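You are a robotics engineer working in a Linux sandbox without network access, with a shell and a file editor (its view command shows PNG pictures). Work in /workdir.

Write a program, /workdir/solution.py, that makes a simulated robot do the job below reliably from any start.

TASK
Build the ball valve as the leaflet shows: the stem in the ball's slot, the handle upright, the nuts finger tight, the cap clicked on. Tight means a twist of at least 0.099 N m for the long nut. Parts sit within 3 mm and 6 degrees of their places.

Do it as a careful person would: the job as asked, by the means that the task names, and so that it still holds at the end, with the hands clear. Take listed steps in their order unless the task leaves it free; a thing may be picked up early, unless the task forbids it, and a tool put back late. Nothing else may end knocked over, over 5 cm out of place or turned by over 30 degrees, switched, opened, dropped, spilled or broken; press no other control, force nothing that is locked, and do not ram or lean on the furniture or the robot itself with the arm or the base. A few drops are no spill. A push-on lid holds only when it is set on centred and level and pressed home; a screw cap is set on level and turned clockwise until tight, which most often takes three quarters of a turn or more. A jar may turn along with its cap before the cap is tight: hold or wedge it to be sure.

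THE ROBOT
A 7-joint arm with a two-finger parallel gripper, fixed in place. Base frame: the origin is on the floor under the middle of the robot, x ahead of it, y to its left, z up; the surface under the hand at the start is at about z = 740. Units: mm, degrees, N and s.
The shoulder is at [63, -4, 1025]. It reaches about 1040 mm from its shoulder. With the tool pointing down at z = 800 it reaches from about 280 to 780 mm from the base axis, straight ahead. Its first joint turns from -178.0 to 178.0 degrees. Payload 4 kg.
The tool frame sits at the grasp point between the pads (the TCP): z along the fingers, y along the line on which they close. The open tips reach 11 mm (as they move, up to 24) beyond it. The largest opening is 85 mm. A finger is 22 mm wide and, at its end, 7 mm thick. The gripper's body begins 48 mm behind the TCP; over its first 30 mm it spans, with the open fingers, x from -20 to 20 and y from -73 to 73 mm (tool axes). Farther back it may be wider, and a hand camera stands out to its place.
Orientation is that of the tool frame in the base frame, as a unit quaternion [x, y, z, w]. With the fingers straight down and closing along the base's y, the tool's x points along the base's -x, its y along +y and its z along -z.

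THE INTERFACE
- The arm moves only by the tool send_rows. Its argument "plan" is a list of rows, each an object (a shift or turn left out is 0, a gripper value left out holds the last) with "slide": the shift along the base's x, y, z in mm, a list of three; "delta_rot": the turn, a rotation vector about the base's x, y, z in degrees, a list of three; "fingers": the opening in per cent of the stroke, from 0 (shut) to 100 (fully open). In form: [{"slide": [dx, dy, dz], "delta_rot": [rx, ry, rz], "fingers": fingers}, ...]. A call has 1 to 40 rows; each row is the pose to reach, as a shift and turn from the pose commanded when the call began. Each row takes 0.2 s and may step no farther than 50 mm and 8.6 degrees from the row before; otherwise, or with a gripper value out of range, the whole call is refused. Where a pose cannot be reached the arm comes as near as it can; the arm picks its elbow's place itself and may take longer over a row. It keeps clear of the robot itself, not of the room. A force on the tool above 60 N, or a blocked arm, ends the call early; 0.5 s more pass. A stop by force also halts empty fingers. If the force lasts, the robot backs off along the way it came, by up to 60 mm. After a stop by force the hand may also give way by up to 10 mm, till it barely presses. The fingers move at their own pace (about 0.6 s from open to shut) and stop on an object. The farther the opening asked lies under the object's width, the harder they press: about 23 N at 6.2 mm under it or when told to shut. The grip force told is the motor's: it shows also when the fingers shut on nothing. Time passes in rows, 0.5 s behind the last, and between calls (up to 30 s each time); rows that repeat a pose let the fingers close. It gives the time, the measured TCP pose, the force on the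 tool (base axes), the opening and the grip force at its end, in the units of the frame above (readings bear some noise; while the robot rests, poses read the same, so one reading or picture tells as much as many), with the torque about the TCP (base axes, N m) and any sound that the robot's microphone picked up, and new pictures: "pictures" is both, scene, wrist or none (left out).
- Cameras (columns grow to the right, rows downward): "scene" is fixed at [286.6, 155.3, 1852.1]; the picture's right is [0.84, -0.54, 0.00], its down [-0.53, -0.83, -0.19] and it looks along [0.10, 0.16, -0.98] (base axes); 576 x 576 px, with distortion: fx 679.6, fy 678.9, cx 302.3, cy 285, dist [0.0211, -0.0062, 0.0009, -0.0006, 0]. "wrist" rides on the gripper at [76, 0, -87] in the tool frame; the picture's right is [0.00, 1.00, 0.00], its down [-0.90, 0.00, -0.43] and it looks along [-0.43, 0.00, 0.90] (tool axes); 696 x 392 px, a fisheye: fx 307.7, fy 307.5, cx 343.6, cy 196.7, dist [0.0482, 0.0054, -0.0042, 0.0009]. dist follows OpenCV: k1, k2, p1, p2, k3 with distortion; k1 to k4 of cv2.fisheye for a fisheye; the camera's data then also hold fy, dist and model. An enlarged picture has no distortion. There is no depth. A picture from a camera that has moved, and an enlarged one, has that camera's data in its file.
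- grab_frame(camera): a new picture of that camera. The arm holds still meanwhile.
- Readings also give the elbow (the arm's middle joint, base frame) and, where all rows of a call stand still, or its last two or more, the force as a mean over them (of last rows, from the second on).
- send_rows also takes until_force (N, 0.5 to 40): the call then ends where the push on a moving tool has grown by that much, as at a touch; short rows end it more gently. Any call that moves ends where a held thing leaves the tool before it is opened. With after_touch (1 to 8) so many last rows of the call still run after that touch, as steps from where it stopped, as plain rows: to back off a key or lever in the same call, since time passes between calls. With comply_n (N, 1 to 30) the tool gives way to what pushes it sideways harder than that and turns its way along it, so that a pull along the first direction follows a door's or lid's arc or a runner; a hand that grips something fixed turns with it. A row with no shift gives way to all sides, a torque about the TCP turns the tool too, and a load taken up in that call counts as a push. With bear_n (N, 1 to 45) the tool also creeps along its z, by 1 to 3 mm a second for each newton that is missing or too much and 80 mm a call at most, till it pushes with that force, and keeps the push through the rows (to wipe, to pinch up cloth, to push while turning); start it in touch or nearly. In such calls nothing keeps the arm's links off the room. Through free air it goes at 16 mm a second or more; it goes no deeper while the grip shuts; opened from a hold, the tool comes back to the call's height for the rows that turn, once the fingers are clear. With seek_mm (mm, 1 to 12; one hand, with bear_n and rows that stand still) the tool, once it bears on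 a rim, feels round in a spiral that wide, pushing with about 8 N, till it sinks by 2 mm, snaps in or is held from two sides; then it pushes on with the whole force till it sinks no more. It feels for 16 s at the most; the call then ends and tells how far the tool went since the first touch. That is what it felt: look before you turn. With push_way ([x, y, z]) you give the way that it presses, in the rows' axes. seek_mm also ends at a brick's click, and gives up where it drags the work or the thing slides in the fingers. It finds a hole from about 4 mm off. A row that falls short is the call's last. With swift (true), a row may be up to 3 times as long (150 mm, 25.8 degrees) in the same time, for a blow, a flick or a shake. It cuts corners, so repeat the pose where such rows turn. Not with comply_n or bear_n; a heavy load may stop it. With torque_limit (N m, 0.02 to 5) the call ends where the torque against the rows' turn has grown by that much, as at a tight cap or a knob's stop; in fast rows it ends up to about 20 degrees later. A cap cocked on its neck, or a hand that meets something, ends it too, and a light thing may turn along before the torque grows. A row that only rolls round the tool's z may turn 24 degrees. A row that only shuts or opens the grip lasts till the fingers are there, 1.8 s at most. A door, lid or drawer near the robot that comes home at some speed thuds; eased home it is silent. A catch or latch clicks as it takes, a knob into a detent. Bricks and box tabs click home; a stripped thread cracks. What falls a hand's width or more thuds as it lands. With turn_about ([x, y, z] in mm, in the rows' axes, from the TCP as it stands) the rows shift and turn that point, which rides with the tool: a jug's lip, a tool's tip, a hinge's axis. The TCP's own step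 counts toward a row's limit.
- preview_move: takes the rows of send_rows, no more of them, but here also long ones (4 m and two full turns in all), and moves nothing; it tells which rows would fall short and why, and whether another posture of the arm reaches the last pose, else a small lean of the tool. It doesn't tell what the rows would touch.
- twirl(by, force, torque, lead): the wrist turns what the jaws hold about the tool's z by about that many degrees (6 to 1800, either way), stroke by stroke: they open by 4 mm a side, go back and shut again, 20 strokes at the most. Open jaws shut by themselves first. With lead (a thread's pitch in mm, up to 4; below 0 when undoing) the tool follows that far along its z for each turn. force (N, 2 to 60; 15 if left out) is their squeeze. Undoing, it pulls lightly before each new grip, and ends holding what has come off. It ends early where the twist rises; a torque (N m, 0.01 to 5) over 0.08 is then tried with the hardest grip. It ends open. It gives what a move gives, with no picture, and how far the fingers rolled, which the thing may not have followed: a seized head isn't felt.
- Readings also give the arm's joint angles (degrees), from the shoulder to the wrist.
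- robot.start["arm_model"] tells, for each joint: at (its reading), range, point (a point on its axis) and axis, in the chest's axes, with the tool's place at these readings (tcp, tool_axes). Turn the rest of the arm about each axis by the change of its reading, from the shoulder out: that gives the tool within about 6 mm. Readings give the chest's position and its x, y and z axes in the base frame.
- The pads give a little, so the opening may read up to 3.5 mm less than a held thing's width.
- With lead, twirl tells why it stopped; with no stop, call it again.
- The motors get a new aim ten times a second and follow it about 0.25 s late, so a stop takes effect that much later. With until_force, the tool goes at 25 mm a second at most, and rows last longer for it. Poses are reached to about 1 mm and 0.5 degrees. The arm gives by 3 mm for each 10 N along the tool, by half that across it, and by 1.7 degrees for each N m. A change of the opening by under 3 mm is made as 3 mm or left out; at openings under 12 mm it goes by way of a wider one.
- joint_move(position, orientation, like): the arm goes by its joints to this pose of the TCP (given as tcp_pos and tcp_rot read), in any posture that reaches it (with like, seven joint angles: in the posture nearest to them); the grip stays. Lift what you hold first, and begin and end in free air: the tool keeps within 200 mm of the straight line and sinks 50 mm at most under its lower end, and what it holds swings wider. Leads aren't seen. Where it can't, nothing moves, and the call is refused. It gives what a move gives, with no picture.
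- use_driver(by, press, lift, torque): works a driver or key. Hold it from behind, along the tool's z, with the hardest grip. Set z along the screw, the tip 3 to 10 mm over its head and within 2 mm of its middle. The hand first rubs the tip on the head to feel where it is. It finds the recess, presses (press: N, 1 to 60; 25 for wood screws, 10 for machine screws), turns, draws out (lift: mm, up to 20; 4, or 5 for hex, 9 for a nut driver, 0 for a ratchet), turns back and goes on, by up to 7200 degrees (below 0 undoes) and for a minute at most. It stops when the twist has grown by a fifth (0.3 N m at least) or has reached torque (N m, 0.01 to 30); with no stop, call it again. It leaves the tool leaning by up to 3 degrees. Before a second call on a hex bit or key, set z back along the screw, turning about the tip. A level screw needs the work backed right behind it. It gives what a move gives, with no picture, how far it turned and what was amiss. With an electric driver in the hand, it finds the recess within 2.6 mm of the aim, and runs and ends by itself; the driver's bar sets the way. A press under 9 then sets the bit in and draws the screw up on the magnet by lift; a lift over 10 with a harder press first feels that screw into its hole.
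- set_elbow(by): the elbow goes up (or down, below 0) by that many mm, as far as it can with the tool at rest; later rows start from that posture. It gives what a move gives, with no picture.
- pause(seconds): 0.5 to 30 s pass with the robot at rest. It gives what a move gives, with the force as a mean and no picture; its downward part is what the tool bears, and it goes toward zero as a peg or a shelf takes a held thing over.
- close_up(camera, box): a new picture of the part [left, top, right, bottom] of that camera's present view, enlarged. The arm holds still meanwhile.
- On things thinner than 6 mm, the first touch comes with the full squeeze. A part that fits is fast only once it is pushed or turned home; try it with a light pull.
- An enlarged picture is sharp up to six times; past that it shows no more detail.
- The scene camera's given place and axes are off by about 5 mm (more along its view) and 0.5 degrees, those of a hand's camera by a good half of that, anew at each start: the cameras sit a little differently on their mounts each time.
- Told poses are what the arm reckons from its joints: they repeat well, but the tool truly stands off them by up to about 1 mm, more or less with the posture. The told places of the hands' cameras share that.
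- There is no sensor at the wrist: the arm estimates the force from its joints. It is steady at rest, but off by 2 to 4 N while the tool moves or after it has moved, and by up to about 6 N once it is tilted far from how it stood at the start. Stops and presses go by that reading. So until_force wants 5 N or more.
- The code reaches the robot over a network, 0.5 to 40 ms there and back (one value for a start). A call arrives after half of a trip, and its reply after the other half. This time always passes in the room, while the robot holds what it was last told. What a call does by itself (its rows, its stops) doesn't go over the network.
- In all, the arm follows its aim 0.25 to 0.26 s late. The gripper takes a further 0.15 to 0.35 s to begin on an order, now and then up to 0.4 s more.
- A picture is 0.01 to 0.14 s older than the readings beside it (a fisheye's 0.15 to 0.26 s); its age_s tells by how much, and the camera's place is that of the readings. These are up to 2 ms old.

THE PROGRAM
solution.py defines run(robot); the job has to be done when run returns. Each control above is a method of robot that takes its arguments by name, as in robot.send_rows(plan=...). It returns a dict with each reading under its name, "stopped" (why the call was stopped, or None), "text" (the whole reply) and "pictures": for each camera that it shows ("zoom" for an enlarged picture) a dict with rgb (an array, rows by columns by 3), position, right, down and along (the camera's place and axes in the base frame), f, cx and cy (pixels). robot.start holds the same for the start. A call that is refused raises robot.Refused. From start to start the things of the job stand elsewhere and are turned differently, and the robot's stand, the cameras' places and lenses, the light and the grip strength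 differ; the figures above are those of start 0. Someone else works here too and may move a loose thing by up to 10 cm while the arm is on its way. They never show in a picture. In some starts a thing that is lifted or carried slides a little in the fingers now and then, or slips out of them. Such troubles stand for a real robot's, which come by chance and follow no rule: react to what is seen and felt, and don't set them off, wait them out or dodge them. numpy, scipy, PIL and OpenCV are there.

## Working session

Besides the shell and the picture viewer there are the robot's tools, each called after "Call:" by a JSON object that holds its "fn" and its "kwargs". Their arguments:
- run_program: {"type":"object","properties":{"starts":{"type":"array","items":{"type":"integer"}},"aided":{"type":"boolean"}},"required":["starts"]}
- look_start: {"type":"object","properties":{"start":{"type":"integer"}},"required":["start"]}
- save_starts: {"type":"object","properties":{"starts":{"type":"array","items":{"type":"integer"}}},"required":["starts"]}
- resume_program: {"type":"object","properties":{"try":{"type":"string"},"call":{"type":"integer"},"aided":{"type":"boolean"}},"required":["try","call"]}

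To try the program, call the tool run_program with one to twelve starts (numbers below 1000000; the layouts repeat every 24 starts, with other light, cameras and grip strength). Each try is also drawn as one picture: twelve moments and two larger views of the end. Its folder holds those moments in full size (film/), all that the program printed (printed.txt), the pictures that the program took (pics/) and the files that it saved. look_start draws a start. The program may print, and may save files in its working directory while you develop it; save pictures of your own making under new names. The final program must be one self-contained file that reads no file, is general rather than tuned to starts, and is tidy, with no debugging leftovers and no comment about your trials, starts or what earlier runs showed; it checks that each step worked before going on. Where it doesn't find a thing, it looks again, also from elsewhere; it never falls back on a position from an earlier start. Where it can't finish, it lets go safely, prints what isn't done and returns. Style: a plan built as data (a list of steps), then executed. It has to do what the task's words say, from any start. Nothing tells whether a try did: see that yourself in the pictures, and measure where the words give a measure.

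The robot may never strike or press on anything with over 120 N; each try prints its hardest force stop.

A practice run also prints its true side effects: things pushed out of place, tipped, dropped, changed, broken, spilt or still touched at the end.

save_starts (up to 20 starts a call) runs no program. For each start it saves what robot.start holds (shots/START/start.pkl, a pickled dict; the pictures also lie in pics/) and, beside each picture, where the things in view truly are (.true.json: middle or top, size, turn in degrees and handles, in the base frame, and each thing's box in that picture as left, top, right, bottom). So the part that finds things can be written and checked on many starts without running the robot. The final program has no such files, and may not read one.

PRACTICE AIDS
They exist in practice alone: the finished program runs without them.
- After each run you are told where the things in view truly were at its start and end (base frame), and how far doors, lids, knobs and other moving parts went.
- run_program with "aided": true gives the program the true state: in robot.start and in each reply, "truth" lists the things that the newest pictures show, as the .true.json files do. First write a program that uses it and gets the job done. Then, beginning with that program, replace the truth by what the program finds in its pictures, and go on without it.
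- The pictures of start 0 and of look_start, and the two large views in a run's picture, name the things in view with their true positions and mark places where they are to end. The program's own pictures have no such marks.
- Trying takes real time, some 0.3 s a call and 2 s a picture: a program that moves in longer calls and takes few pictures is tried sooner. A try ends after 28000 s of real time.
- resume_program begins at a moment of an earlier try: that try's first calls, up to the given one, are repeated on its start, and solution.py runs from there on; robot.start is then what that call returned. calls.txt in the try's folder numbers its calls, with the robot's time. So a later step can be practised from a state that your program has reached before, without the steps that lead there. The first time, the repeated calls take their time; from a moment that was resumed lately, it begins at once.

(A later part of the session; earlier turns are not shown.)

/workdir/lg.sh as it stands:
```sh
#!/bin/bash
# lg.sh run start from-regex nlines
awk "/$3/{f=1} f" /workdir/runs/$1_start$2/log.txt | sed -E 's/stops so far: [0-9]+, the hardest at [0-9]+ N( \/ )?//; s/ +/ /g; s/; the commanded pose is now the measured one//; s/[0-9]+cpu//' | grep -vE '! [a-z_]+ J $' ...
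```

Call:
{"fn": "run_program", "kwargs": {"starts": [24,25,26,27,28,29,30,31,32,33,34,35], "aided": true}}

```text
start 24: the program ran to its end; ended at 1629 s after 935 calls; force stops 0; side effects: none; picture: runs/048_start24/film.png
truly, at the start (base frame, mm): body seal middle [358.0, 597.0, 755.0], turned -47.0 degrees; body seal middle [299.0, 658.0, 755.0], turned -47.0 degrees; ball seat middle [316.0, 405.0, 746.0], turned 109.0 degrees; ball seat middle [294.0, 495.0, 745.0], turned -65.0 degrees; slotted ball middle [218.0, 387.0, 756.0], turned -95.0 degrees; centre body middle [361.0, 214.0, 763.0], turned -112.0 degrees; upper valve end middle [99.0, 509.0, 755.0], turned -144.0 degrees; stud washer middle [601.0, 357.0, 747.0], turned -44.0 degrees; stud washer middle [629.0, 332.0, 755.0], turned -45.0 degrees; stud washer middle [650.0, 255.0, 747.0], turned -40.0 degrees; stud washer middle [616.0, 289.0, 747.0], turned -15.0 degrees; valve stem middle [472.0, 250.0, 752.0], turned -45.0 degrees; gland ring middle [512.0, 216.0, 757.0], turned -45.0 degrees; wing handle middle [549.0, 180.0, 781.0], turned -45.0 degrees; long nut middle [778.0, 226.0, 746.0], turned -43.0 degrees; long nut middle [536.0, 469.0, 746.0], turned 174.0 degrees
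truly, at the end (base frame, mm): 
lower seat, cup up: the seat slipped out of the fingers
lower seat, cup up: row 1 steps farther than a row can; nothing moved
lower seat, cup up: the seat slipped out of the fingers
ball, slot to the front: the fingers did not get hold of the ball
ball, slot to the front: something lies where the ball was to be put down
ball, slot to the front: the fingers did not get hold of the ball
ball, slot to the front: the fingers did not get hold of the ball
ball, slot to the front: the fingers did not get hold of the ball
ball, slot to the front: the fingers did not get hold of the ball
ball, slot to the front: the fingers did not get hold of the ball
ball, slot to the front: the fingers did not get hold of the ball
ball, slot to the front: the fingers did not get hold of the ball
ball, slot to the front: the fingers did not get hold of the ball
ball, slot to the front: the fingers did not get hold of the ball
ball, slot to the front: the fingers did not get hold of the ball
ball, slot to the front: the fingers did not get hold of the ball

start 25: the program ran to its end; ended at 475 s after 251 calls; force stops 0; side effects: none; picture: runs/048_start25/film.png
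truly, at the start (base frame, mm): body seal middle [353.0, 531.0, 755.0], turned -45.0 degrees; body seal middle [298.0, 586.0, 755.0], turned -45.0 degrees; ball seat middle [473.0, 496.0, 746.0], turned -6.0 degrees; ball seat middle [290.0, 462.0, 745.0], turned -38.0 degrees; slotted ball middle [167.0, 597.0, 756.0], turned 83.0 degrees; centre body middle [366.0, 239.0, 763.0], turned 57.0 degrees; upper valve end middle [161.0, 399.0, 755.0], turned 5.0 degrees; stud washer middle [558.0, 262.0, 747.0], turned -47.0 degrees; stud washer middle [623.0, 233.0, 747.0], turned -49.0 degrees; stud washer middle [665.0, 226.0, 755.0], turned -45.0 degrees; stud washer middle [700.0, 191.0, 755.0], turned -45.0 degrees; valve stem middle [482.0, 166.0, 752.0], turned -41.0 degrees; gland ring middle [512.0, 146.0, 757.0], turned -45.0 degrees; wing handle middle [549.0, 109.0, 781.0], turned -45.0 degrees; long nut middle [360.0, 452.0, 746.0], turned -101.0 degrees; long nut middle [558.0, -5.0, 746.0], turned 154.0 degrees
truly, at the end (base frame, mm): 
lower seal: the seal slipped out of the fingers
lower seal: the seal slipped out of the fingers
lower seal: the seal slipped out of the fingers
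lower seal: the seal cannot be gripped where it lies
lower seal: the seal cannot be gripped where it lies
lower seal: the seal cannot be gripped where it lies
lower seal: the seal cannot be gripped where it lies
lower seal: the seal cannot be gripped where it lies
lower seal: the seal cannot be gripped where it lies
lower seal: the seal cannot be gripped where it lies
lower seal: the seal cannot be gripped where it lies
lower seal: the seal cannot be gripped where it lies
lower seal: the seal cannot be gripped where it lies

start 26: the program ran to its end; ended at 557 s after 300 calls; force stops 0; side effects: none; picture: runs/048_start26/film.png
truly, at the start (base frame, mm): body seal middle [317.0, 566.0, 755.0], turned -45.0 degrees; body seal middle [262.0, 622.0, 755.0], turned -45.0 degrees; ball seat middle [221.0, 342.0, 746.0], turned -57.0 degrees; ball seat middle [224.0, 555.0, 745.0], turned -70.0 degrees; slotted ball middle [166.0, 673.0, 756.0], turned 64.0 degrees; centre body middle [261.0, 458.0, 763.0], turned -125.0 degrees; upper valve end middle [95.0, 456.0, 755.0], turned -83.0 degrees; stud washer middle [559.0, 332.0, 755.0], turned -45.0 degrees; stud washer middle [535.0, 298.0, 747.0], turned -56.0 degrees; stud washer middle [633.0, 243.0, 747.0], turned -46.0 degrees; stud washer middle [602.0, 286.0, 747.0], turned -57.0 degrees; valve stem middle [436.0, 214.0, 752.0], turned -45.0 degrees; gland ring middle [477.0, 181.0, 757.0], turned -45.0 degrees; wing handle middle [513.0, 144.0, 781.0], turned -45.0 degrees; long nut middle [428.0, 527.0, 746.0], turned 164.0 degrees; long nut middle [401.0, 233.0, 750.0], turned 141.0 degrees
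truly, at the end (base frame, mm): body seal middle [310.0, 313.0, 741.0], turned 14.0 degrees; body seal middle [405.0, 442.0, 771.0], turned -4.0 degrees; ball seat middle [178.0, 375.0, 746.0], turned -57.0 degrees; ball seat middle [224.0, 555.0, 745.0], turned -70.0 degrees; slotted ball middle [166.0, 673.0, 756.0], turned 64.0 degrees; centre body middle [261.0, 458.0, 763.0], turned -125.0 degrees; upper valve end middle [95.0, 456.0, 755.0], turned -83.0 degrees; stud washer middle [559.0, 332.0, 755.0], turned -45.0 degrees; stud washer middle [535.0, 298.0, 747.0], turned -56.0 degrees; stud washer middle [633.0, 243.0, 747.0], turned -46.0 degrees; stud washer middle [602.0, 286.0, 747.0], turned -57.0 degrees; valve stem middle [436.0, 214.0, 752.0], turned -45.0 degrees; gland ring middle [477.0, 181.0, 757.0], turned -45.0 degrees; wing handle middle [513.0, 144.0, 781.0], turned -45.0 degrees; long nut middle [428.0, 527.0, 746.0], turned 164.0 degrees; long nut middle [401.0, 233.0, 750.0], turned 141.0 degrees
lower seal: the seal slipped out of the fingers
lower seal: the seal cannot be gripped where it lies
lower seal: the seal cannot be gripped where it lies
lower seal: the seal cannot be gripped where it lies
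lower seal: the seal cannot be gripped where it lies
lower seal: the seal cannot be gripped where it lies
lower seal: the seal cannot be gripped where it lies
lower seal: the seal cannot be gripped where it lies
lower seal: the seal slipped out of the fingers
lower seal: the seal cannot be gripped where it lies
lower seal: the seal cannot be gripped where it lies
lower seal: the seal cannot be gripped where it lies
lower seal: the seal cannot be gripped where it lies

start 27: the program ran to its end; ended at 742 s after 379 calls; force stops 0; side effects: none; picture: runs/048_start27/film.png
truly, at the start (base frame, mm): body seal middle [318.0, 700.0, 755.0], turned -42.0 degrees; body seal middle [261.0, 763.0, 755.0], turned -42.0 degrees; ball seat middle [505.0, 587.0, 746.0], turned -146.0 degrees; ball seat middle [201.0, 627.0, 745.0], turned -33.0 degrees; slotted ball middle [143.0, 583.0, 756.0], turned -128.0 degrees; centre body middle [237.0, 458.0, 763.0], turned -81.0 degrees; upper valve end middle [88.0, 704.0, 755.0], turned -15.0 degrees; stud washer middle [559.0, 474.0, 755.0], turned -45.0 degrees; stud washer middle [600.0, 370.0, 747.0], turned -46.0 degrees; stud washer middle [612.0, 411.0, 747.0], turned -34.0 degrees; stud washer middle [651.0, 378.0, 747.0], turned -39.0 degrees; valve stem middle [436.0, 356.0, 752.0], turned -45.0 degrees; gland ring middle [477.0, 323.0, 757.0], turned -45.0 degrees; wing handle middle [513.0, 286.0, 781.0], turned -45.0 degrees; long nut middle [538.0, 356.0, 746.0], turned -174.0 degrees; long nut middle [642.0, 206.0, 746.0], turned 133.0 degrees
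truly, at the end (base frame, mm): body seal middle [225.0, 541.0, 741.0], turned -14.0 degrees; body seal middle [395.0, 498.0, 771.0], turned -22.0 degrees; ball seat middle [506.0, 587.0, 746.0], turned -147.0 degrees; ball seat middle [201.0, 627.0, 745.0], turned -33.0 degrees; slotted ball middle [143.0, 583.0, 756.0], turned -128.0 degrees; centre body middle [253.0, 406.0, 763.0], turned -83.0 degrees; upper valve end middle [88.0, 704.0, 755.0], turned -15.0 degrees; stud washer middle [559.0, 474.0, 755.0], turned -45.0 degrees; stud washer middle [600.0, 370.0, 747.0], turned -46.0 degrees; stud washer middle [612.0, 411.0, 747.0], turned -34.0 degrees; stud washer middle [651.0, 378.0, 747.0], turned -39.0 degrees; valve stem middle [436.0, 356.0, 752.0], turned -45.0 degrees; gland ring middle [477.0, 323.0, 757.0], turned -45.0 degrees; wing handle middle [513.0, 286.0, 781.0], turned -45.0 degrees; long nut middle [538.0, 356.0, 746.0], turned -174.0 degrees; long nut middle [642.0, 206.0, 746.0], turned 133.0 degrees
lower seal: the fingers did not get hold of the seal
lower seal: the seal slipped out of the fingers
lower seal: the seal cannot be gripped where it lies
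lower seal: the seal slipped out of the fingers
lower seal: the seal slipped out of the fingers
lower seal: the seal cannot be gripped where it lies
lower seal: the seal cannot be gripped where it lies
lower seal: the seal cannot be gripped where it lies
lower seal: the seal cannot be gripped where it lies
lower seal: the seal cannot be gripped where it lies
lower seal: the seal cannot be gripped where it lies
lower seal: the seal cannot be gripped where it lies
lower seal: the seal cannot be gripped where it lies

start 28: the program ran to its end; ended at 1346 s after 804 calls; force stops 0; side effects: none; picture: runs/048_start28/film.png
truly, at the start (base frame, mm): body seal middle [248.0, 639.0, 755.0], turned -49.0 degrees; body seal middle [191.0, 692.0, 755.0], turned -45.0 degrees; ball seat middle [221.0, 300.0, 746.0], turned -59.0 degrees; ball seat middle [193.0, 568.0, 745.0], turned -73.0 degrees; slotted ball middle [251.0, 409.0, 756.0], turned 147.0 degrees; centre body middle [348.0, 588.0, 763.0], turned 28.0 degrees; upper valve end middle [132.0, 464.0, 755.0], turned -89.0 degrees; stud washer middle [466.0, 368.0, 747.0], turned -26.0 degrees; stud washer middle [502.0, 332.0, 747.0], turned -53.0 degrees; stud washer middle [559.0, 332.0, 755.0], turned -45.0 degrees; stud washer middle [595.0, 296.0, 755.0], turned -48.0 degrees; valve stem middle [366.0, 285.0, 752.0], turned -45.0 degrees; gland ring middle [406.0, 252.0, 757.0], turned -45.0 degrees; wing handle middle [443.0, 215.0, 781.0], turned -45.0 degrees; long nut middle [668.0, 256.0, 746.0], turned 31.0 degrees; long nut middle [542.0, 289.0, 752.0], turned 160.0 degrees
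truly, at the end (base frame, mm): body seal middle [329.0, 471.0, 779.0], turned -23.0 degrees; ball seat middle [329.0, 471.0, 820.0], turned -69.0 degrees; slotted ball middle [328.0, 471.0, 803.0], turned -45.0 degrees; centre body middle [326.0, 467.0, 804.0], turned -46.0 degrees; upper valve end middle [329.0, 471.0, 836.0], turned -135.0 degrees; stud washer middle [466.0, 368.0, 747.0], turned -26.0 degrees; stud washer middle [502.0, 332.0, 747.0], turned -53.0 degrees; stud washer middle [559.0, 332.0, 755.0], turned -45.0 degrees; stud washer middle [595.0, 296.0, 755.0], turned -48.0 degrees; gland ring middle [406.0, 252.0, 757.0], turned -45.0 degrees; wing handle middle [443.0, 215.0, 781.0], turned -45.0 degrees; long nut middle [668.0, 256.0, 746.0], turned 31.0 degrees; long nut middle [542.0, 289.0, 752.0], turned 160.0 degrees; long nut middle [493.0, 492.0, 746.0], turned -153.0 degrees; long nut middle [460.0, 99.0, 746.0], turned 135.0 degrees; stem cap middle [472.0, 175.0, 754.0], turned -39.0 degrees
lower seat, cup up: the seat slipped out of the fingers
lower seat, cup up: the seat slipped out of the fingers
upper seat, cup down: the seat slipped out of the fingers
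upper seat, cup down: the seat slipped out of the fingers
upper seal: the seal slipped out of the fingers
upper seal: the seal slipped out of the fingers
upper seal: the fingers did not get hold of the seal
The valve is built.

start 29: the program ran to its end; ended at 428 s after 232 calls; force stops 0; side effects: none; picture: runs/048_start29/film.png
truly, at the start (base frame, mm): body seal middle [286.0, 666.0, 755.0], turned -47.0 degrees; body seal middle [227.0, 728.0, 755.0], turned -45.0 degrees; ball seat middle [324.0, 722.0, 746.0], turned -54.0 degrees; ball seat middle [173.0, 634.0, 745.0], turned -38.0 degrees; slotted ball middle [375.0, 616.0, 756.0], turned -140.0 degrees; centre body middle [217.0, 553.0, 763.0], turned -151.0 degrees; upper valve end middle [48.0, 620.0, 755.0], turned 89.0 degrees; stud washer middle [497.0, 418.0, 747.0], turned -50.0 degrees; stud washer middle [554.0, 379.0, 747.0], turned -42.0 degrees; stud washer middle [581.0, 335.0, 747.0], turned -39.0 degrees; stud washer middle [629.0, 332.0, 755.0], turned -45.0 degrees; valve stem middle [401.0, 320.0, 752.0], turned -45.0 degrees; gland ring middle [441.0, 287.0, 757.0], turned -45.0 degrees; wing handle middle [478.0, 250.0, 781.0], turned -45.0 degrees; long nut middle [370.0, 350.0, 746.0], turned 180.0 degrees; long nut middle [654.0, 264.0, 746.0], turned -20.0 degrees
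truly, at the end (base frame, mm): body seal middle [355.0, 550.0, 771.0], turned -93.0 degrees; body seal middle [179.0, 405.0, 741.0], turned 34.0 degrees; ball seat middle [324.0, 722.0, 746.0], turned -54.0 degrees; ball seat middle [173.0, 634.0, 745.0], turned -38.0 degrees; slotted ball middle [375.0, 616.0, 756.0], turned -140.0 degrees; centre body middle [169.0, 468.0, 763.0], turned -168.0 degrees; upper valve end middle [48.0, 620.0, 755.0], turned 89.0 degrees; stud washer middle [497.0, 418.0, 747.0], turned -50.0 degrees; stud washer middle [554.0, 379.0, 747.0], turned -42.0 degrees; stud washer middle [581.0, 335.0, 747.0], turned -39.0 degrees; stud washer middle [629.0, 332.0, 755.0], turned -45.0 degrees; valve stem middle [401.0, 320.0, 752.0], turned -45.0 degrees; gland ring middle [441.0, 287.0, 757.0], turned -45.0 degrees; wing handle middle [478.0, 250.0, 781.0], turned -45.0 degrees; long nut middle [370.0, 350.0, 746.0], turned 180.0 degrees; long nut middle [654.0, 264.0, 746.0], turned -20.0 degrees
lower seal: the seal slipped out of the fingers
lower seal: the seal cannot be gripped where it lies
lower seal: the seal cannot be gripped where it lies
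lower seal: the seal cannot be gripped where it lies
lower seal: the seal cannot be gripped where it lies
lower seal: the seal cannot be gripped where it lies
lower seal: the seal cannot be gripped where it lies
lower seal: the seal cannot be gripped where it lies
lower seal: the seal cannot be gripped where it lies
lower seal: the seal cannot be gripped where it lies
lower seal: the seal cannot be gripped where it lies
lower seal: the seal cannot be gripped where it lies
lower seal: the seal cannot be gripped where it lies
lower seal: row 1 steps farther than a row can; nothing moved
lower seal: the seal slipped out of the fingers

start 30: the program ran to its end; ended at 352 s after 187 calls; force stops 0; side effects: none; picture: runs/048_start30/film.png
truly, at the start (base frame, mm): body seal middle [579.0, 117.0, 755.0], turned -91.0 degrees; body seal middle [575.0, 204.0, 755.0], turned -90.0 degrees; ball seat middle [344.0, 134.0, 746.0], turned -22.0 degrees; ball seat middle [497.0, 202.0, 745.0], turned -64.0 degrees; slotted ball middle [446.0, 78.0, 756.0], turned 110.0 degrees; centre body middle [329.0, -107.0, 763.0], turned -70.0 degrees; upper valve end middle [344.0, 288.0, 755.0], turned -5.0 degrees; stud washer middle [580.0, -210.0, 755.0], turned -90.0 degrees; stud washer middle [558.0, -274.0, 747.0], turned -94.0 degrees; stud washer middle [562.0, -310.0, 753.0], turned -94.0 degrees; stud washer middle [580.0, -360.0, 755.0], turned -90.0 degrees; valve stem middle [410.0, -207.0, 752.0], turned -90.0 degrees; gland ring middle [415.0, -259.0, 757.0], turned -90.0 degrees; wing handle middle [415.0, -311.0, 781.0], turned -90.0 degrees; long nut middle [636.0, -86.0, 746.0], turned -38.0 degrees; long nut middle [473.0,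 -185.0, 746.0], turned 0.0 degrees
truly, at the end (base frame, mm): body seal middle [506.0, -60.0, 797.0], turned 119.0 degrees; body seal middle [543.0, -8.0, 769.0], turned 138.0 degrees; ball seat middle [344.0, 134.0, 746.0], turned -22.0 degrees; ball seat middle [497.0, 202.0, 745.0], turned -64.0 degrees; slotted ball middle [446.0, 78.0, 756.0], turned 110.0 degrees; centre body middle [329.0, -107.0, 763.0], turned -70.0 degrees; upper valve end middle [344.0, 288.0, 755.0], turned -5.0 degrees; stud washer middle [580.0, -210.0, 755.0], turned -90.0 degrees; stud washer middle [558.0, -274.0, 747.0], turned -94.0 degrees; stud washer middle [562.0, -310.0, 753.0], turned -94.0 degrees; stud washer middle [580.0, -360.0, 755.0], turned -90.0 degrees; valve stem middle [410.0, -207.0, 752.0], turned -90.0 degrees; gland ring middle [415.0, -259.0, 757.0], turned -90.0 degrees; wing handle middle [415.0, -311.0, 781.0], turned -90.0 degrees; long nut middle [636.0, -86.0, 746.0], turned -38.0 degrees; long nut middle [473.0, -185.0, 746.0], turned 0.0 degrees
lower seal: the seal slipped out of the fingers
lower seal: the seal cannot be gripped where it lies
lower seal: the seal cannot be gripped where it lies
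lower seal: the seal cannot be gripped where it lies
lower seal: the seal cannot be gripped where it lies
lower seal: the seal cannot be gripped where it lies
lower seal: the seal cannot be gripped where it lies
lower seal: the seal cannot be gripped where it lies
lower seal: the seal cannot be gripped where it lies
lower seal: the seal cannot be gripped where it lies
lower seal: the seal cannot be gripped where it lies
lower seal: the seal cannot be gripped where it lies
lower seal: the seal slipped out of the fingers

start 31: the program ran to its end; ended at 540 s after 253 calls; force stops 0; side effects: none; picture: runs/048_start31/film.png
truly, at the start (base frame, mm): body seal middle [317.0, 566.0, 755.0], turned -45.0 degrees; body seal middle [262.0, 622.0, 755.0], turned -45.0 degrees; ball seat middle [266.0, 338.0, 746.0], turned 101.0 degrees; ball seat middle [225.0, 409.0, 745.0], turned -46.0 degrees; slotted ball middle [290.0, 491.0, 756.0], turned -86.0 degrees; centre body middle [353.0, 250.0, 763.0], turned -115.0 degrees; upper valve end middle [97.0, 509.0, 755.0], turned 125.0 degrees; stud washer middle [559.0, 332.0, 755.0], turned -45.0 degrees; stud washer middle [567.0, 286.0, 747.0], turned -42.0 degrees; stud washer middle [530.0, 295.0, 747.0], turned -50.0 degrees; stud washer middle [665.0, 226.0, 755.0], turned -45.0 degrees; valve stem middle [450.0, 202.0, 752.0], turned -45.0 degrees; gland ring middle [477.0, 181.0, 757.0], turned -45.0 degrees; wing handle middle [513.0, 144.0, 781.0], turned -45.0 degrees; long nut middle [367.0, 132.0, 746.0], turned -137.0 degrees; long nut middle [589.0, 54.0, 746.0], turned 90.0 degrees
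truly, at the end (base frame, mm): body seal middle [406.0, 444.0, 771.0], turned -53.0 degrees; body seal middle [403.0, 449.0, 771.0], turned -75.0 degrees; ball seat middle [266.0, 338.0, 746.0], turned 101.0 degrees; ball seat middle [225.0, 409.0, 745.0], turned -46.0 degrees; slotted ball middle [290.0, 491.0, 756.0], turned -86.0 degrees; centre body middle [353.0, 250.0, 763.0], turned -115.0 degrees; upper valve end middle [97.0, 509.0, 755.0], turned 125.0 degrees; stud washer middle [559.0, 332.0, 755.0], turned -45.0 degrees; stud washer middle [567.0, 286.0, 747.0], turned -42.0 degrees; stud washer middle [530.0, 295.0, 747.0], turned -50.0 degrees; stud washer middle [665.0, 226.0, 755.0], turned -45.0 degrees; valve stem middle [450.0, 202.0, 752.0], turned -45.0 degrees; gland ring middle [477.0, 181.0, 757.0], turned -45.0 degrees; wing handle middle [513.0, 144.0, 781.0], turned -45.0 degrees; long nut middle [589.0, 54.0, 746.0], turned 90.0 degrees; long nut middle [463.0, 479.0, 746.0], turned -136.0 degrees
lower seal: the seal slipped out of the fingers
lower seal: the seal cannot be gripped where it lies
lower seal: the seal cannot be gripped where it lies
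lower seal: the seal cannot be gripped where it lies
lower seal: the seal cannot be gripped where it lies
lower seal: the seal cannot be gripped where it lies
lower seal: the seal cannot be gripped where it lies
lower seal: the seal cannot be gripped where it lies
lower seal: the seal cannot be gripped where it lies
lower seal: the seal cannot be gripped where it lies
lower seal: the seal cannot be gripped where it lies
lower seal: the seal cannot be gripped where it lies
lower seal: the seal slipped out of the fingers

start 32: the program ran to its end; ended at 1247 s after 754 calls; force stops 0; side effects: none; picture: runs/048_start32/film.png
truly, at the start (base frame, mm): body seal middle [256.0, 636.0, 755.0], turned -47.0 degrees; body seal middle [191.0, 692.0, 755.0], turned -45.0 degrees; ball seat middle [390.0, 560.0, 746.0], turned 21.0 degrees; ball seat middle [123.0, 652.0, 745.0], turned -43.0 degrees; slotted ball middle [119.0, 453.0, 756.0], turned -68.0 degrees; centre body middle [2.0, 703.0, 763.0], turned 64.0 degrees; upper valve end middle [103.0, 808.0, 755.0], turned 142.0 degrees; stud washer middle [470.0, 368.0, 747.0], turned -53.0 degrees; stud washer middle [523.0, 368.0, 755.0], turned -45.0 degrees; stud washer middle [551.0, 303.0, 747.0], turned -40.0 degrees; stud washer middle [594.0, 297.0, 755.0], turned -45.0 degrees; valve stem middle [366.0, 285.0, 752.0], turned -45.0 degrees; gland ring middle [406.0, 252.0, 757.0], turned -45.0 degrees; wing handle middle [443.0, 215.0, 781.0], turned -45.0 degrees; long nut middle [260.0, 374.0, 746.0], turned 5.0 degrees; long nut middle [253.0, 281.0, 746.0], turned 31.0 degrees
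truly, at the end (base frame, mm): body seal middle [329.0, 470.0, 779.0], turned -50.0 degrees; ball seat middle [328.0, 470.0, 820.0], turned 135.0 degrees; centre body middle [326.0, 468.0, 804.0], turned -45.0 degrees; upper valve end middle [329.0, 471.0, 836.0], turned -45.0 degrees; stud washer middle [470.0, 368.0, 747.0], turned -53.0 degrees; stud washer middle [523.0, 368.0, 755.0], turned -45.0 degrees; stud washer middle [551.0, 303.0, 747.0], turned -40.0 degrees; stud washer middle [594.0, 297.0, 755.0], turned -45.0 degrees; valve stem middle [296.0, 438.0, 802.0], turned -45.0 degrees; gland ring middle [406.0, 252.0, 757.0], turned -45.0 degrees; wing handle middle [443.0, 215.0, 781.0], turned -45.0 degrees; long nut middle [260.0, 374.0, 746.0], turned 5.0 degrees; long nut middle [253.0, 281.0, 746.0], turned 31.0 degrees; long nut middle [393.0, 184.0, 746.0], turned -111.0 degrees; long nut middle [640.0, 232.0, 746.0], turned -159.0 degrees; stem cap middle [479.0, 196.0, 754.0], turned -33.0 degrees
lower seat, cup up: the seat slipped out of the fingers
lower seat, cup up: the seat slipped out of the fingers
lower seat, cup up: the seat cannot be gripped where it lies
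ball, slot to the front: the ball cannot be gripped as it has to be
stem: the fingers did not get hold of the stem
upper seat, cup down: the seat slipped out of the fingers
upper seat, cup down: the seat slipped out of the fingers
upper seat, cup down: the seat slipped out of the fingers
upper seal: the seal slipped out of the fingers
The valve is built.

start 33: the program ran to its end; ended at 627 s after 261 calls; force stops 0; side effects: none; picture: runs/048_start33/film.png
truly, at the start (base frame, mm): body seal middle [575.0, 276.0, 755.0], turned -90.0 degrees; body seal middle [575.0, 354.0, 755.0], turned -90.0 degrees; ball seat middle [597.0, 202.0, 746.0], turned -117.0 degrees; ball seat middle [504.0, 286.0, 745.0], turned -90.0 degrees; slotted ball middle [309.0, 409.0, 756.0], turned -97.0 degrees; centre body middle [411.0, 500.0, 763.0], turned 129.0 degrees; upper valve end middle [385.0, 310.0, 755.0], turned 34.0 degrees; stud washer middle [536.0, -118.0, 747.0], turned -98.0 degrees; stud washer middle [570.0, -92.0, 747.0], turned -90.0 degrees; stud washer middle [535.0, -158.0, 747.0], turned -95.0 degrees; stud washer middle [568.0, -210.0, 755.0], turned -90.0 degrees; valve stem middle [410.0, -57.0, 752.0], turned -90.0 degrees; gland ring middle [415.0, -109.0, 757.0], turned -90.0 degrees; wing handle middle [415.0, -161.0, 781.0], turned -90.0 degrees; long nut middle [665.0, -108.0, 746.0], turned -169.0 degrees; long nut middle [426.0, 159.0, 746.0], turned -117.0 degrees
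truly, at the end (base frame, mm): body seal middle [548.0, 123.0, 773.0], turned -73.0 degrees; body seal middle [554.0, 127.0, 771.0], turned -160.0 degrees; ball seat middle [597.0, 202.0, 746.0], turned -117.0 degrees; ball seat middle [504.0, 286.0, 745.0], turned -90.0 degrees; slotted ball middle [309.0, 409.0, 756.0], turned -97.0 degrees; centre body middle [411.0, 500.0, 763.0], turned 129.0 degrees; upper valve end middle [385.0, 310.0, 755.0], turned 34.0 degrees; stud washer middle [536.0, -118.0, 747.0], turned -98.0 degrees; stud washer middle [570.0, -92.0, 747.0], turned -90.0 degrees; stud washer middle [535.0, -158.0, 747.0], turned -95.0 degrees; stud washer middle [568.0, -210.0, 755.0], turned -90.0 degrees; valve stem middle [410.0, -57.0, 752.0], turned -90.0 degrees; gland ring middle [415.0, -109.0, 757.0], turned -90.0 degrees; wing handle middle [415.0, -161.0, 781.0], turned -90.0 degrees; long nut middle [665.0, -108.0, 746.0], turned -169.0 degrees; long nut middle [426.0, 159.0, 746.0], turned -117.0 degrees
lower seal: the seal slipped out of the fingers
lower seal: the seal cannot be gripped where it lies
lower seal: the seal cannot be gripped where it lies
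lower seal: the seal cannot be gripped where it lies
lower seal: the seal cannot be gripped where it lies
lower seal: the seal cannot be gripped where it lies
lower seal: the seal cannot be gripped where it lies
lower seal: the seal cannot be gripped where it lies
lower seal: the seal cannot be gripped where it lies
lower seal: the seal cannot be gripped where it lies
lower seal: the seal cannot be gripped where it lies
lower seal: the seal cannot be gripped where it lies
lower seal: the seal slipped out of the fingers

start 34: the program ran to its end; ended at 531 s after 261 calls; force stops 0; side effects: none; picture: runs/048_start34/film.png
truly, at the start (base frame, mm): body seal middle [353.0, 602.0, 755.0], turned -45.0 degrees; body seal middle [294.0, 655.0, 755.0], turned -46.0 degrees; ball seat middle [231.0, 707.0, 746.0], turned -53.0 degrees; ball seat middle [227.0, 560.0, 745.0], turned -57.0 degrees; slotted ball middle [275.0, 364.0, 756.0], turned -72.0 degrees; centre body middle [294.0, 491.0, 763.0], turned -127.0 degrees; upper valve end middle [88.0, 606.0, 755.0], turned -51.0 degrees; stud washer middle [578.0, 319.0, 747.0], turned -30.0 degrees; stud washer middle [617.0, 296.0, 747.0], turned -47.0 degrees; stud washer middle [656.0, 251.0, 747.0], turned -65.0 degrees; stud washer middle [700.0, 262.0, 755.0], turned -45.0 degrees; valve stem middle [472.0, 250.0, 752.0], turned -45.0 degrees; gland ring middle [512.0, 216.0, 757.0], turned -45.0 degrees; wing handle middle [549.0, 180.0, 781.0], turned -45.0 degrees; long nut middle [440.0, 123.0, 746.0], turned -100.0 degrees; long nut middle [331.0, 320.0, 746.0], turned 62.0 degrees
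truly, at the end (base frame, mm): 
lower seal: the seal slipped out of the fingers
lower seal: the seal slipped out of the fingers
lower seal: the seal slipped out of the fingers
lower seal: the seal cannot be gripped where it lies
lower seal: the seal cannot be gripped where it lies
lower seal: the seal cannot be gripped where it lies
lower seal: the seal cannot be gripped where it lies
lower seal: the seal cannot be gripped where it lies
lower seal: the seal cannot be gripped where it lies
lower seal: the seal cannot be gripped where it lies
lower seal: the seal cannot be gripped where it lies
lower seal: the seal cannot be gripped where it lies
lower seal: the seal cannot be gripped where it lies

start 35: the program ran to its end; ended at 351 s after 173 calls; force stops 0; side effects: none; picture: runs/048_start35/film.png
truly, at the start (base frame, mm): body seal middle [360.0, 607.0, 755.0], turned -43.0 degrees; body seal middle [299.0, 670.0, 755.0], turned -47.0 degrees; ball seat middle [282.0, 498.0, 746.0], turned 105.0 degrees; ball seat middle [222.0, 564.0, 745.0], turned -9.0 degrees; slotted ball middle [35.0, 563.0, 756.0], turned 173.0 degrees; centre body middle [356.0, 283.0, 763.0], turned -69.0 degrees; upper valve end middle [127.0, 494.0, 755.0], turned 3.0 degrees; stud washer middle [600.0, 354.0, 747.0], turned -56.0 degrees; stud washer middle [617.0, 278.0, 747.0], turned -50.0 degrees; stud washer middle [631.0, 333.0, 755.0], turned -40.0 degrees; stud washer middle [688.0, 270.0, 747.0], turned -35.0 degrees; valve stem middle [472.0, 250.0, 752.0], turned -45.0 degrees; gland ring middle [512.0, 216.0, 757.0], turned -45.0 degrees; wing handle middle [549.0, 180.0, 781.0], turned -45.0 degrees; long nut middle [312.0,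 430.0, 746.0], turned -145.0 degrees; long nut middle [507.0, 166.0, 752.0], turned -117.0 degrees
truly, at the end (base frame, mm): body seal middle [426.0, 484.0, 769.0], turned -71.0 degrees; body seal middle [417.0, 474.0, 778.0], turned -50.0 degrees; ball seat middle [282.0, 498.0, 746.0], turned 105.0 degrees; ball seat middle [222.0, 564.0, 745.0], turned -9.0 degrees; slotted ball middle [35.0, 563.0, 756.0], turned 173.0 degrees; centre body middle [356.0, 283.0, 763.0], turned -69.0 degrees; upper valve end middle [127.0, 494.0, 755.0], turned 3.0 degrees; stud washer middle [600.0, 354.0, 747.0], turned -56.0 degrees; stud washer middle [617.0, 278.0, 747.0], turned -50.0 degrees; stud washer middle [631.0, 333.0, 755.0], turned -40.0 degrees; stud washer middle [688.0, 270.0, 747.0], turned -35.0 degrees; valve stem middle [472.0, 250.0, 752.0], turned -45.0 degrees; gland ring middle [512.0, 216.0, 757.0], turned -45.0 degrees; wing handle middle [549.0, 180.0, 781.0], turned -45.0 degrees; long nut middle [312.0, 430.0, 746.0], turned -145.0 degrees; long nut middle [507.0, 166.0, 752.0], turned -117.0 degrees
lower seal: the seal slipped out of the fingers
lower seal: the seal cannot be gripped where it lies
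lower seal: the seal cannot be gripped where it lies
lower seal: the seal cannot be gripped where it lies
lower seal: the seal cannot be gripped where it lies
lower seal: the seal cannot be gripped where it lies
lower seal: the seal cannot be gripped where it lies
lower seal: the seal cannot be gripped where it lies
lower seal: the seal cannot be gripped where it lies
lower seal: the seal cannot be gripped where it lies
lower seal: the seal cannot be gripped where it lies
lower seal: the seal cannot be gripped where it lies
lower seal: the seal slipped out of the fingers
```

```bash
cd /workdir; ./lg.sh 048 25 "FUZZ" 40 200; echo; ./lg.sh 048 35 "FUZZ" 30 200
```

```text
[56 108s] FUZZ drop seal 13 of 17 [-17.5 5.4 126.3]
[57 110s] LOST seal [ -3.2 0.9 125.9]
[57 110s] SETBACK the seal slipped out of the fingers
[57 110s] == retry 1 lower seal rss360 cpu60
[60 114s] spot seal [0.09]  s003
[63 123s] spot seal [0.54]  s004
[67 137s] spot seal [0.56]  s005
[72 148s] measure seal 0.82 [ 66.8 1.5 18.4 -55.6 2.7 -165.5] fits [0.82, 0.82, 0.82, 0.45] true-est [-1.4 -0.85 0.74] tilt 143 yaw -13  s006
[76 156s] spot seal [0.58]  s007
[79 161s] measure seal 0.86 [ 66.8 1.8 18.2 -55.4 2.5 -165.4] fits [0.86, 0.86, 0.85, 0.46] true-est [-1.32 -1.14 0.86] tilt 143 yaw -13  s008
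[79 161s] plan_fit None 
[79 161s] plan_aside w7 s1.35 o17 pick yaw 87 tilt 0 roll -85 -> [-100. -125. 12.4] yaw 75 tilt -37 roll -135 
[89 174s] pick g36.5 0.89 moved [-0.1 -0.3 0. 0. 0. 0. ] op 5.9 carry [ 0.05 0. -3.62] s009
[91 182s] guarded end off [ 0.1 -0.2 0.8] F [1.41 1.28 2.2 ] part [ -99.9 -125.2 11.7]
[96 187s] spot seal [0.86]  s010
[99 191s] measure seal 0.79 [-101.5 -124.4 1.3 -0.1 0. 45.5] fits [0.81, 0.82, 0.82, 0.81, 0.79] true-est [-1.19 -1.03 9.92] tilt 176 yaw -26  s011
[102 195s] spot seal [0.87]  s012
[105 198s] measure seal 0.84 [-254.3 59.5 15.3 -0.1 0. 45.8] fits [0.87, 0.87, 0.87, 0.87, 0.84] true-est [-0.64 -0.59 -0.4 ] tilt 0 yaw 0  s013
[105 198s] plan_fit w7 s1.35 o17 pick yaw 86 tilt 0 roll -118 -> [ 0. 0. 39.2] yaw 90 tilt 0 roll -89 
[113 209s] ! send_rows stopped in row 1: the held thing left the tool J 
[115 211s] pick g12.7 0.83 moved [ 0. -0.1 0. 0. 0. 0. ] op 6.4 carry [ 0.41 0. -0.04] s014
[116 216s] FUZZ drop seal 21 of 25 [-25. 0.9 123.3]
[117 217s] LOST seal [-13.1 0.5 123.3]
[117 217s] SETBACK the seal slipped out of the fingers
[117 217s] == retry 1 lower seal rss360 cpu79
[120 221s] spot seal [0.59]  s015
[123 226s] measure seal 0.79 [-15.4 6.2 59.3 59.6 -16.5 143.8] fits [0.8, 0.8, 0.8, 0.29, 0.4, 0.4, 0.32, 0.28] true-est [ -87.29 -131.67 -48.05] tilt 176 yaw -26  s016
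[126 231s] spot seal [0.6]  s017
[129 236s] measure seal 0.78 [-15.3 6.4 59.6 59.6 -16.7 143.7] fits [0.78, 0.78, 0.78, 0.31, 0.4, 0.37, 0.32, 0.31] true-est [ -87.42 -131.79 -48.29] tilt 176 yaw -26  s018
[138 249s] pick g14.2 0.75 moved [ 0.1 -0.3 0. 0. 0. 0. ] op 3.1 carry [0.21 0. 1.87] s019
[139 251s] ! send_rows stopped in row 9: the held thing left the tool J 
[139 251s] guarded STOP off [ 2.8 -1. 0. ] F [ 0.92 -0.35 0.4 ] part [-54. 22.5 99.1]
[141 252s] unhook True [-73.1 25.9 142.3] 1.1 0.0 s020
[142 256s] LOST seal [-324.9 -125.1 54.8]
[142 256s] SETBACK the seal slipped out of the fingers
[142 256s] == retry 1 lower seal rss360 cpu84
[145 261s] spot seal []  s021
[148 267s] spot seal [0.04]  s022
[172 297s] spot body [0.61]  
[172 297s] spot end [0.66]  

[56 114s] FUZZ drop seal 13 of 17 [-41.2 14.8 122.8]
[57 115s] LOST seal [-29.4 9.8 122.2]
[57 115s] SETBACK the seal slipped out of the fingers
[57 115s] == retry 1 lower seal rss355 cpu60
[60 119s] spot seal [0.57]  s003
[63 128s] measure seal 0.78 [-36.1 25.9 31.8 -15.9 -43.8 -32.7] fits [0.78, 0.78, 0.49, 0.37, 0.78, 0.48, 0.3, 0.27] true-est [-1. -0.06 0.18] tilt 46 yaw -16  s004
[66 134s] spot seal [0.58]  s005
[69 139s] measure seal 0.79 [-36.2 25.9 31.4 -15.7 -43.7 -33.2] fits [0.79, 0.79, 0.49, 0.37, 0.79, 0.49, 0.37, 0.33] true-est [-0.89 -0.11 0.57] tilt 46 yaw -16  s006
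[69 139s] unhook False [-15.1 37.8 117.6] 85.1 0.0
[69 139s] plan_fit None 
[69 139s] plan_aside None 
[69 139s] plan_shove None 
[69 139s] SETBACK the seal cannot be gripped where it lies
[69 139s] == retry 1 lower seal rss355 cpu69
[72 146s] spot seal [0.58]  s007
[75 151s] measure seal 0.79 [-36.2 26.1 31.7 -15.7 -43.9 -33.2] fits [0.79, 0.79, 0.79, 0.32, 0.79, 0.48, 0.11, 0.32] true-est [-0.94 -0.23 0.23] tilt 46 yaw -16  s008
[75 151s] unhook False [-15.4 38.6 117.9] 85.1 0.1
[75 151s] plan_fit None 
[75 151s] plan_aside None 
[75 151s] plan_shove None 
[75 151s] SETBACK the seal cannot be gripped where it lies
[75 151s] == retry 1 lower seal rss355 cpu73
[78 158s] spot seal [0.59]  s009
[81 164s] measure seal 0.78 [-36.2 25.9 31.6 -15.9 -43.7 -32.6] fits [0.78, 0.78, 0.49, 0.38, 0.78, 0.48, 0.35, 0.32] true-est [-0.97 -0.12 0.34] tilt 46 yaw -16  s010
[81 164s] unhook False [-15.3 38.1 118.4] 85.1 0.0
[81 164s] plan_fit None 
[81 164s] plan_aside None 
[81 164s] plan_shove None 
[81 164s] SETBACK the seal cannot be gripped where it lies
[81 164s] == retry 1 lower seal rss355 cpu76
```

```bash
cd /workdir; for s in 25 26 27 29 30 31 33 34 35; do echo == $s; grep -E "FUZZ| measure seal" runs/048_start$s/log.txt | sed -E 's/ +/ /g; s/fits \[[^]]*\]//' | cut -c1-170 | head -5; done
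```

```text
== 25
[44 92s] measure seal 0.82 [-176.1 59.6 15.3 -0. -0.1 -135.5]  true-est [-1.1 -0.55 -0.39] tilt 0 yaw 0 0cpu s001
[56 108s] FUZZ drop seal 13 of 17 [-17.5 5.4 126.3]
[72 148s] measure seal 0.82 [ 66.8 1.5 18.4 -55.6 2.7 -165.5]  true-est [-1.4 -0.85 0.74] tilt 143 yaw -13 0cpu s006
[79 161s] measure seal 0.86 [ 66.8 1.8 18.2 -55.4 2.5 -165.4]  true-est [-1.32 -1.14 0.86] tilt 143 yaw -13 0cpu s008
[99 191s] measure seal 0.79 [-101.5 -124.4 1.3 -0.1 0. 45.5]  true-est [-1.19 -1.03 9.92] tilt 176 yaw -26 0cpu s011
== 26
[46 99s] measure seal 0.84 [-176. 60.4 15.3 0.1 0. -135.8]  true-est [ 0.9 -1.1 -0.11] tilt 0 yaw -0 0cpu s001
[57 115s] FUZZ drop seal 14 of 18 [-14.5 5. 127.8]
[65 130s] measure seal 0.81 [ -9.3 12.7 59.3 49.3 -23.1 116.7]  true-est [ 1.02 -0.33 0.07] tilt 45 yaw 5 1cpu s004
[72 142s] measure seal 0.8 [ -9.1 12.9 59.3 49.4 -23.9 117.9]  true-est [ 0.83 -0.48 0.04] tilt 45 yaw 5 1cpu s006
[84 160s] measure seal 0.81 [ -9. 12.9 59.5 49.4 -23.9 118.1]  true-est [ 0.72 -0.47 -0.12] tilt 45 yaw 5 1cpu s008
== 27
[45 99s] measure seal 0.84 [-170.3 54.9 15.4 -0. 0. 45.1]  true-est [-0.79 -0.74 -0.18] tilt 0 yaw 3 0cpu s001
[62 126s] measure seal 0.85 [-254.7 59.2 15.3 -0. 0. 41.9]  true-est [-1.24 -0.67 -0.18] tilt 0 yaw 3 0cpu s004
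[83 166s] measure seal 0.83 [-169.9 53.5 15.3 -0. 0. 44.7]  true-est [-1.18 -0.7 -0.18] tilt 0 yaw 6 0cpu s007
[103 195s] measure seal 0.78 [ 53.5 -120.9 1.3 -0. 0. 44. ]  true-est [-1.27 -0.41 -0.14] tilt 0 yaw 46 0cpu s010
[114 210s] FUZZ drop seal 14 of 18 [ 15. -33.8 124. ]
== 29
[44 95s] measure seal 0.86 [-168.5 58.3 15.3 0. 0.2 -136.3]  true-est [-1.07 1.11 0.19] tilt 0 yaw -2 0cpu s001
[55 110s] FUZZ drop seal 12 of 16 [-27.3 10. 124.4]
[62 123s] measure seal 0.49 [-37.1 25. 30.3 -15. -45. -24.2]  true-est [-1.69 0.88 1.03] tilt 44 yaw -48 1cpu s004
[68 134s] measure seal 0.79 [-37.9 25. 31.3 -10.9 -43.7 -34.7]  true-est [-0.92 0.89 0.03] tilt 44 yaw -48 1cpu s006
[74 144s] measure seal 0.76 [-37.9 25.1 30.9 -11. -43.4 -34.4]  true-est [-0.87 0.83 0.46] tilt 44 yaw -48 1cpu s008
== 30
[48 104s] measure seal 0.82 [-166.8 63.4 15.3 0.1 -0.1 89.7]  true-est [-1.11 0.77 -0.47] tilt 0 yaw -1 0cpu s001
[59 119s] FUZZ drop seal 13 of 17 [-13.2 4.8 124.4]
[66 130s] measure seal 0.83 [ 10.1 -8.1 56.7 -10.7 -35.7 -39.1]  true-est [0.04 0.35 0.08] tilt 143 yaw -150 1cpu s004
[72 141s] measure seal 0.79 [ 10.5 -8.1 57.4 -11.2 -35.8 -38. ]  true-est [-0.38 0.35 -0.65] tilt 143 yaw -150 1cpu s006
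[78 153s] measure seal 0.79 [ 10.2 -8.2 56.6 -11.1 -35.5 -38.1]  true-est [-0.04 0.48 0.13] tilt 143 yaw -150 1cpu s008
== 31
[46 99s] measure seal 0.8 [-175.9 59.9 15.3 0.1 0.1 -134.9]  true-est [ 0.63 0.04 -0.44] tilt 0 yaw 0 0cpu s001
[58 116s] FUZZ drop seal 12 of 16 [-32.4 11. 124.5]
[65 133s] measure seal 0.39 [-27.9 34.9 25.6 -17.1 -41.6 -65.6]  true-est [1.16 1.11 5.34] tilt 42 yaw -10 1cpu s004
[75 161s] measure seal 0.84 [-27.5 34.8 30.5 -20.2 -39.3 -51.1]  true-est [0.77 1.18 0.47] tilt 42 yaw -10 1cpu s007
[82 173s] measure seal 0.83 [-27.6 35.1 30.7 -19.3 -40. -53.9]  true-est [0.82 0.83 0.25] tilt 42 yaw -10 1cpu s009
== 33
[45 99s] measure seal 0.83 [-176. 60.2 15.3 -0.1 -0.1 89.9]  true-est [-0.21 0.52 -0.17] tilt 0 yaw 0 0cpu s001
[56 115s] FUZZ drop seal 12 of 16 [-37.2 12.5 124. ]
[63 131s] measure seal 0.19 [-18.6 30.2 44.5 -31.4 -53.2 -60.3]  true-est [ -2.61 3.74 -10.16] tilt 52 yaw 15 1cpu s004
[72 152s] measure seal 0.77 [-20.8 32.6 33.8 -28.2 -46.8 -55.3]  true-est [-0.37 1.34 0.58] tilt 52 yaw 15 1cpu s007
[84 182s] measure seal 0.78 [-20.7 32.6 33.3 -28.2 -46.7 -54.9]  true-est [-0.48 1.34 1.08] tilt 52 yaw 15 1cpu s011
== 34
[45 97s] measure seal 0.85 [-176.3 60. 15.4 -0. 0.1 44.4]  true-est [-0.54 -0.77 -0.81] tilt 0 yaw -0 0cpu s001
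[56 113s] FUZZ drop seal 14 of 18 [-18.8 6.1 123.7]
[63 128s] measure seal 0.85 [ -0.7 39.6 51.8 -34.3 2.3 -122. ]  true-est [-0.7 -1.64 -0.37] tilt 28 yaw -37 1cpu s004
[69 138s] measure seal 0.83 [ -0.7 39.2 51.4 -37.5 -7.7 -151.1]  true-est [-0.74 -1.26 0.05] tilt 28 yaw -37 1cpu s006
[92 174s] measure seal 0.73 [-20.2 112.4 1.3 -0. 0.1 46.4]  true-est [-1.06 -0.92 -0.98] tilt 180 yaw 59 0cpu s011
== 35
[45 96s] measure seal 0.78 [-173.9 68.9 15.4 -0. 0.1 -134.3]  true-est [-1.81 -0.66 -0.26] tilt 0 yaw 2 0cpu s001
[56 114s] FUZZ drop seal 13 of 17 [-41.2 14.8 122.8]
[63 128s] measure seal 0.78 [-36.1 25.9 31.8 -15.9 -43.8 -32.7]  true-est [-1. -0.06 0.18] tilt 46 yaw -16 1cpu s004
[69 139s] measure seal 0.79 [-36.2 25.9 31.4 -15.7 -43.7 -33.2]  true-est [-0.89 -0.11 0.57] tilt 46 yaw -16 1cpu s006
[75 151s] measure seal 0.79 [-36.2 26.1 31.7 -15.7 -43.9 -33.2]  true-est [-0.94 -0.23 0.23] tilt 46 yaw -16 1cpu s008
```

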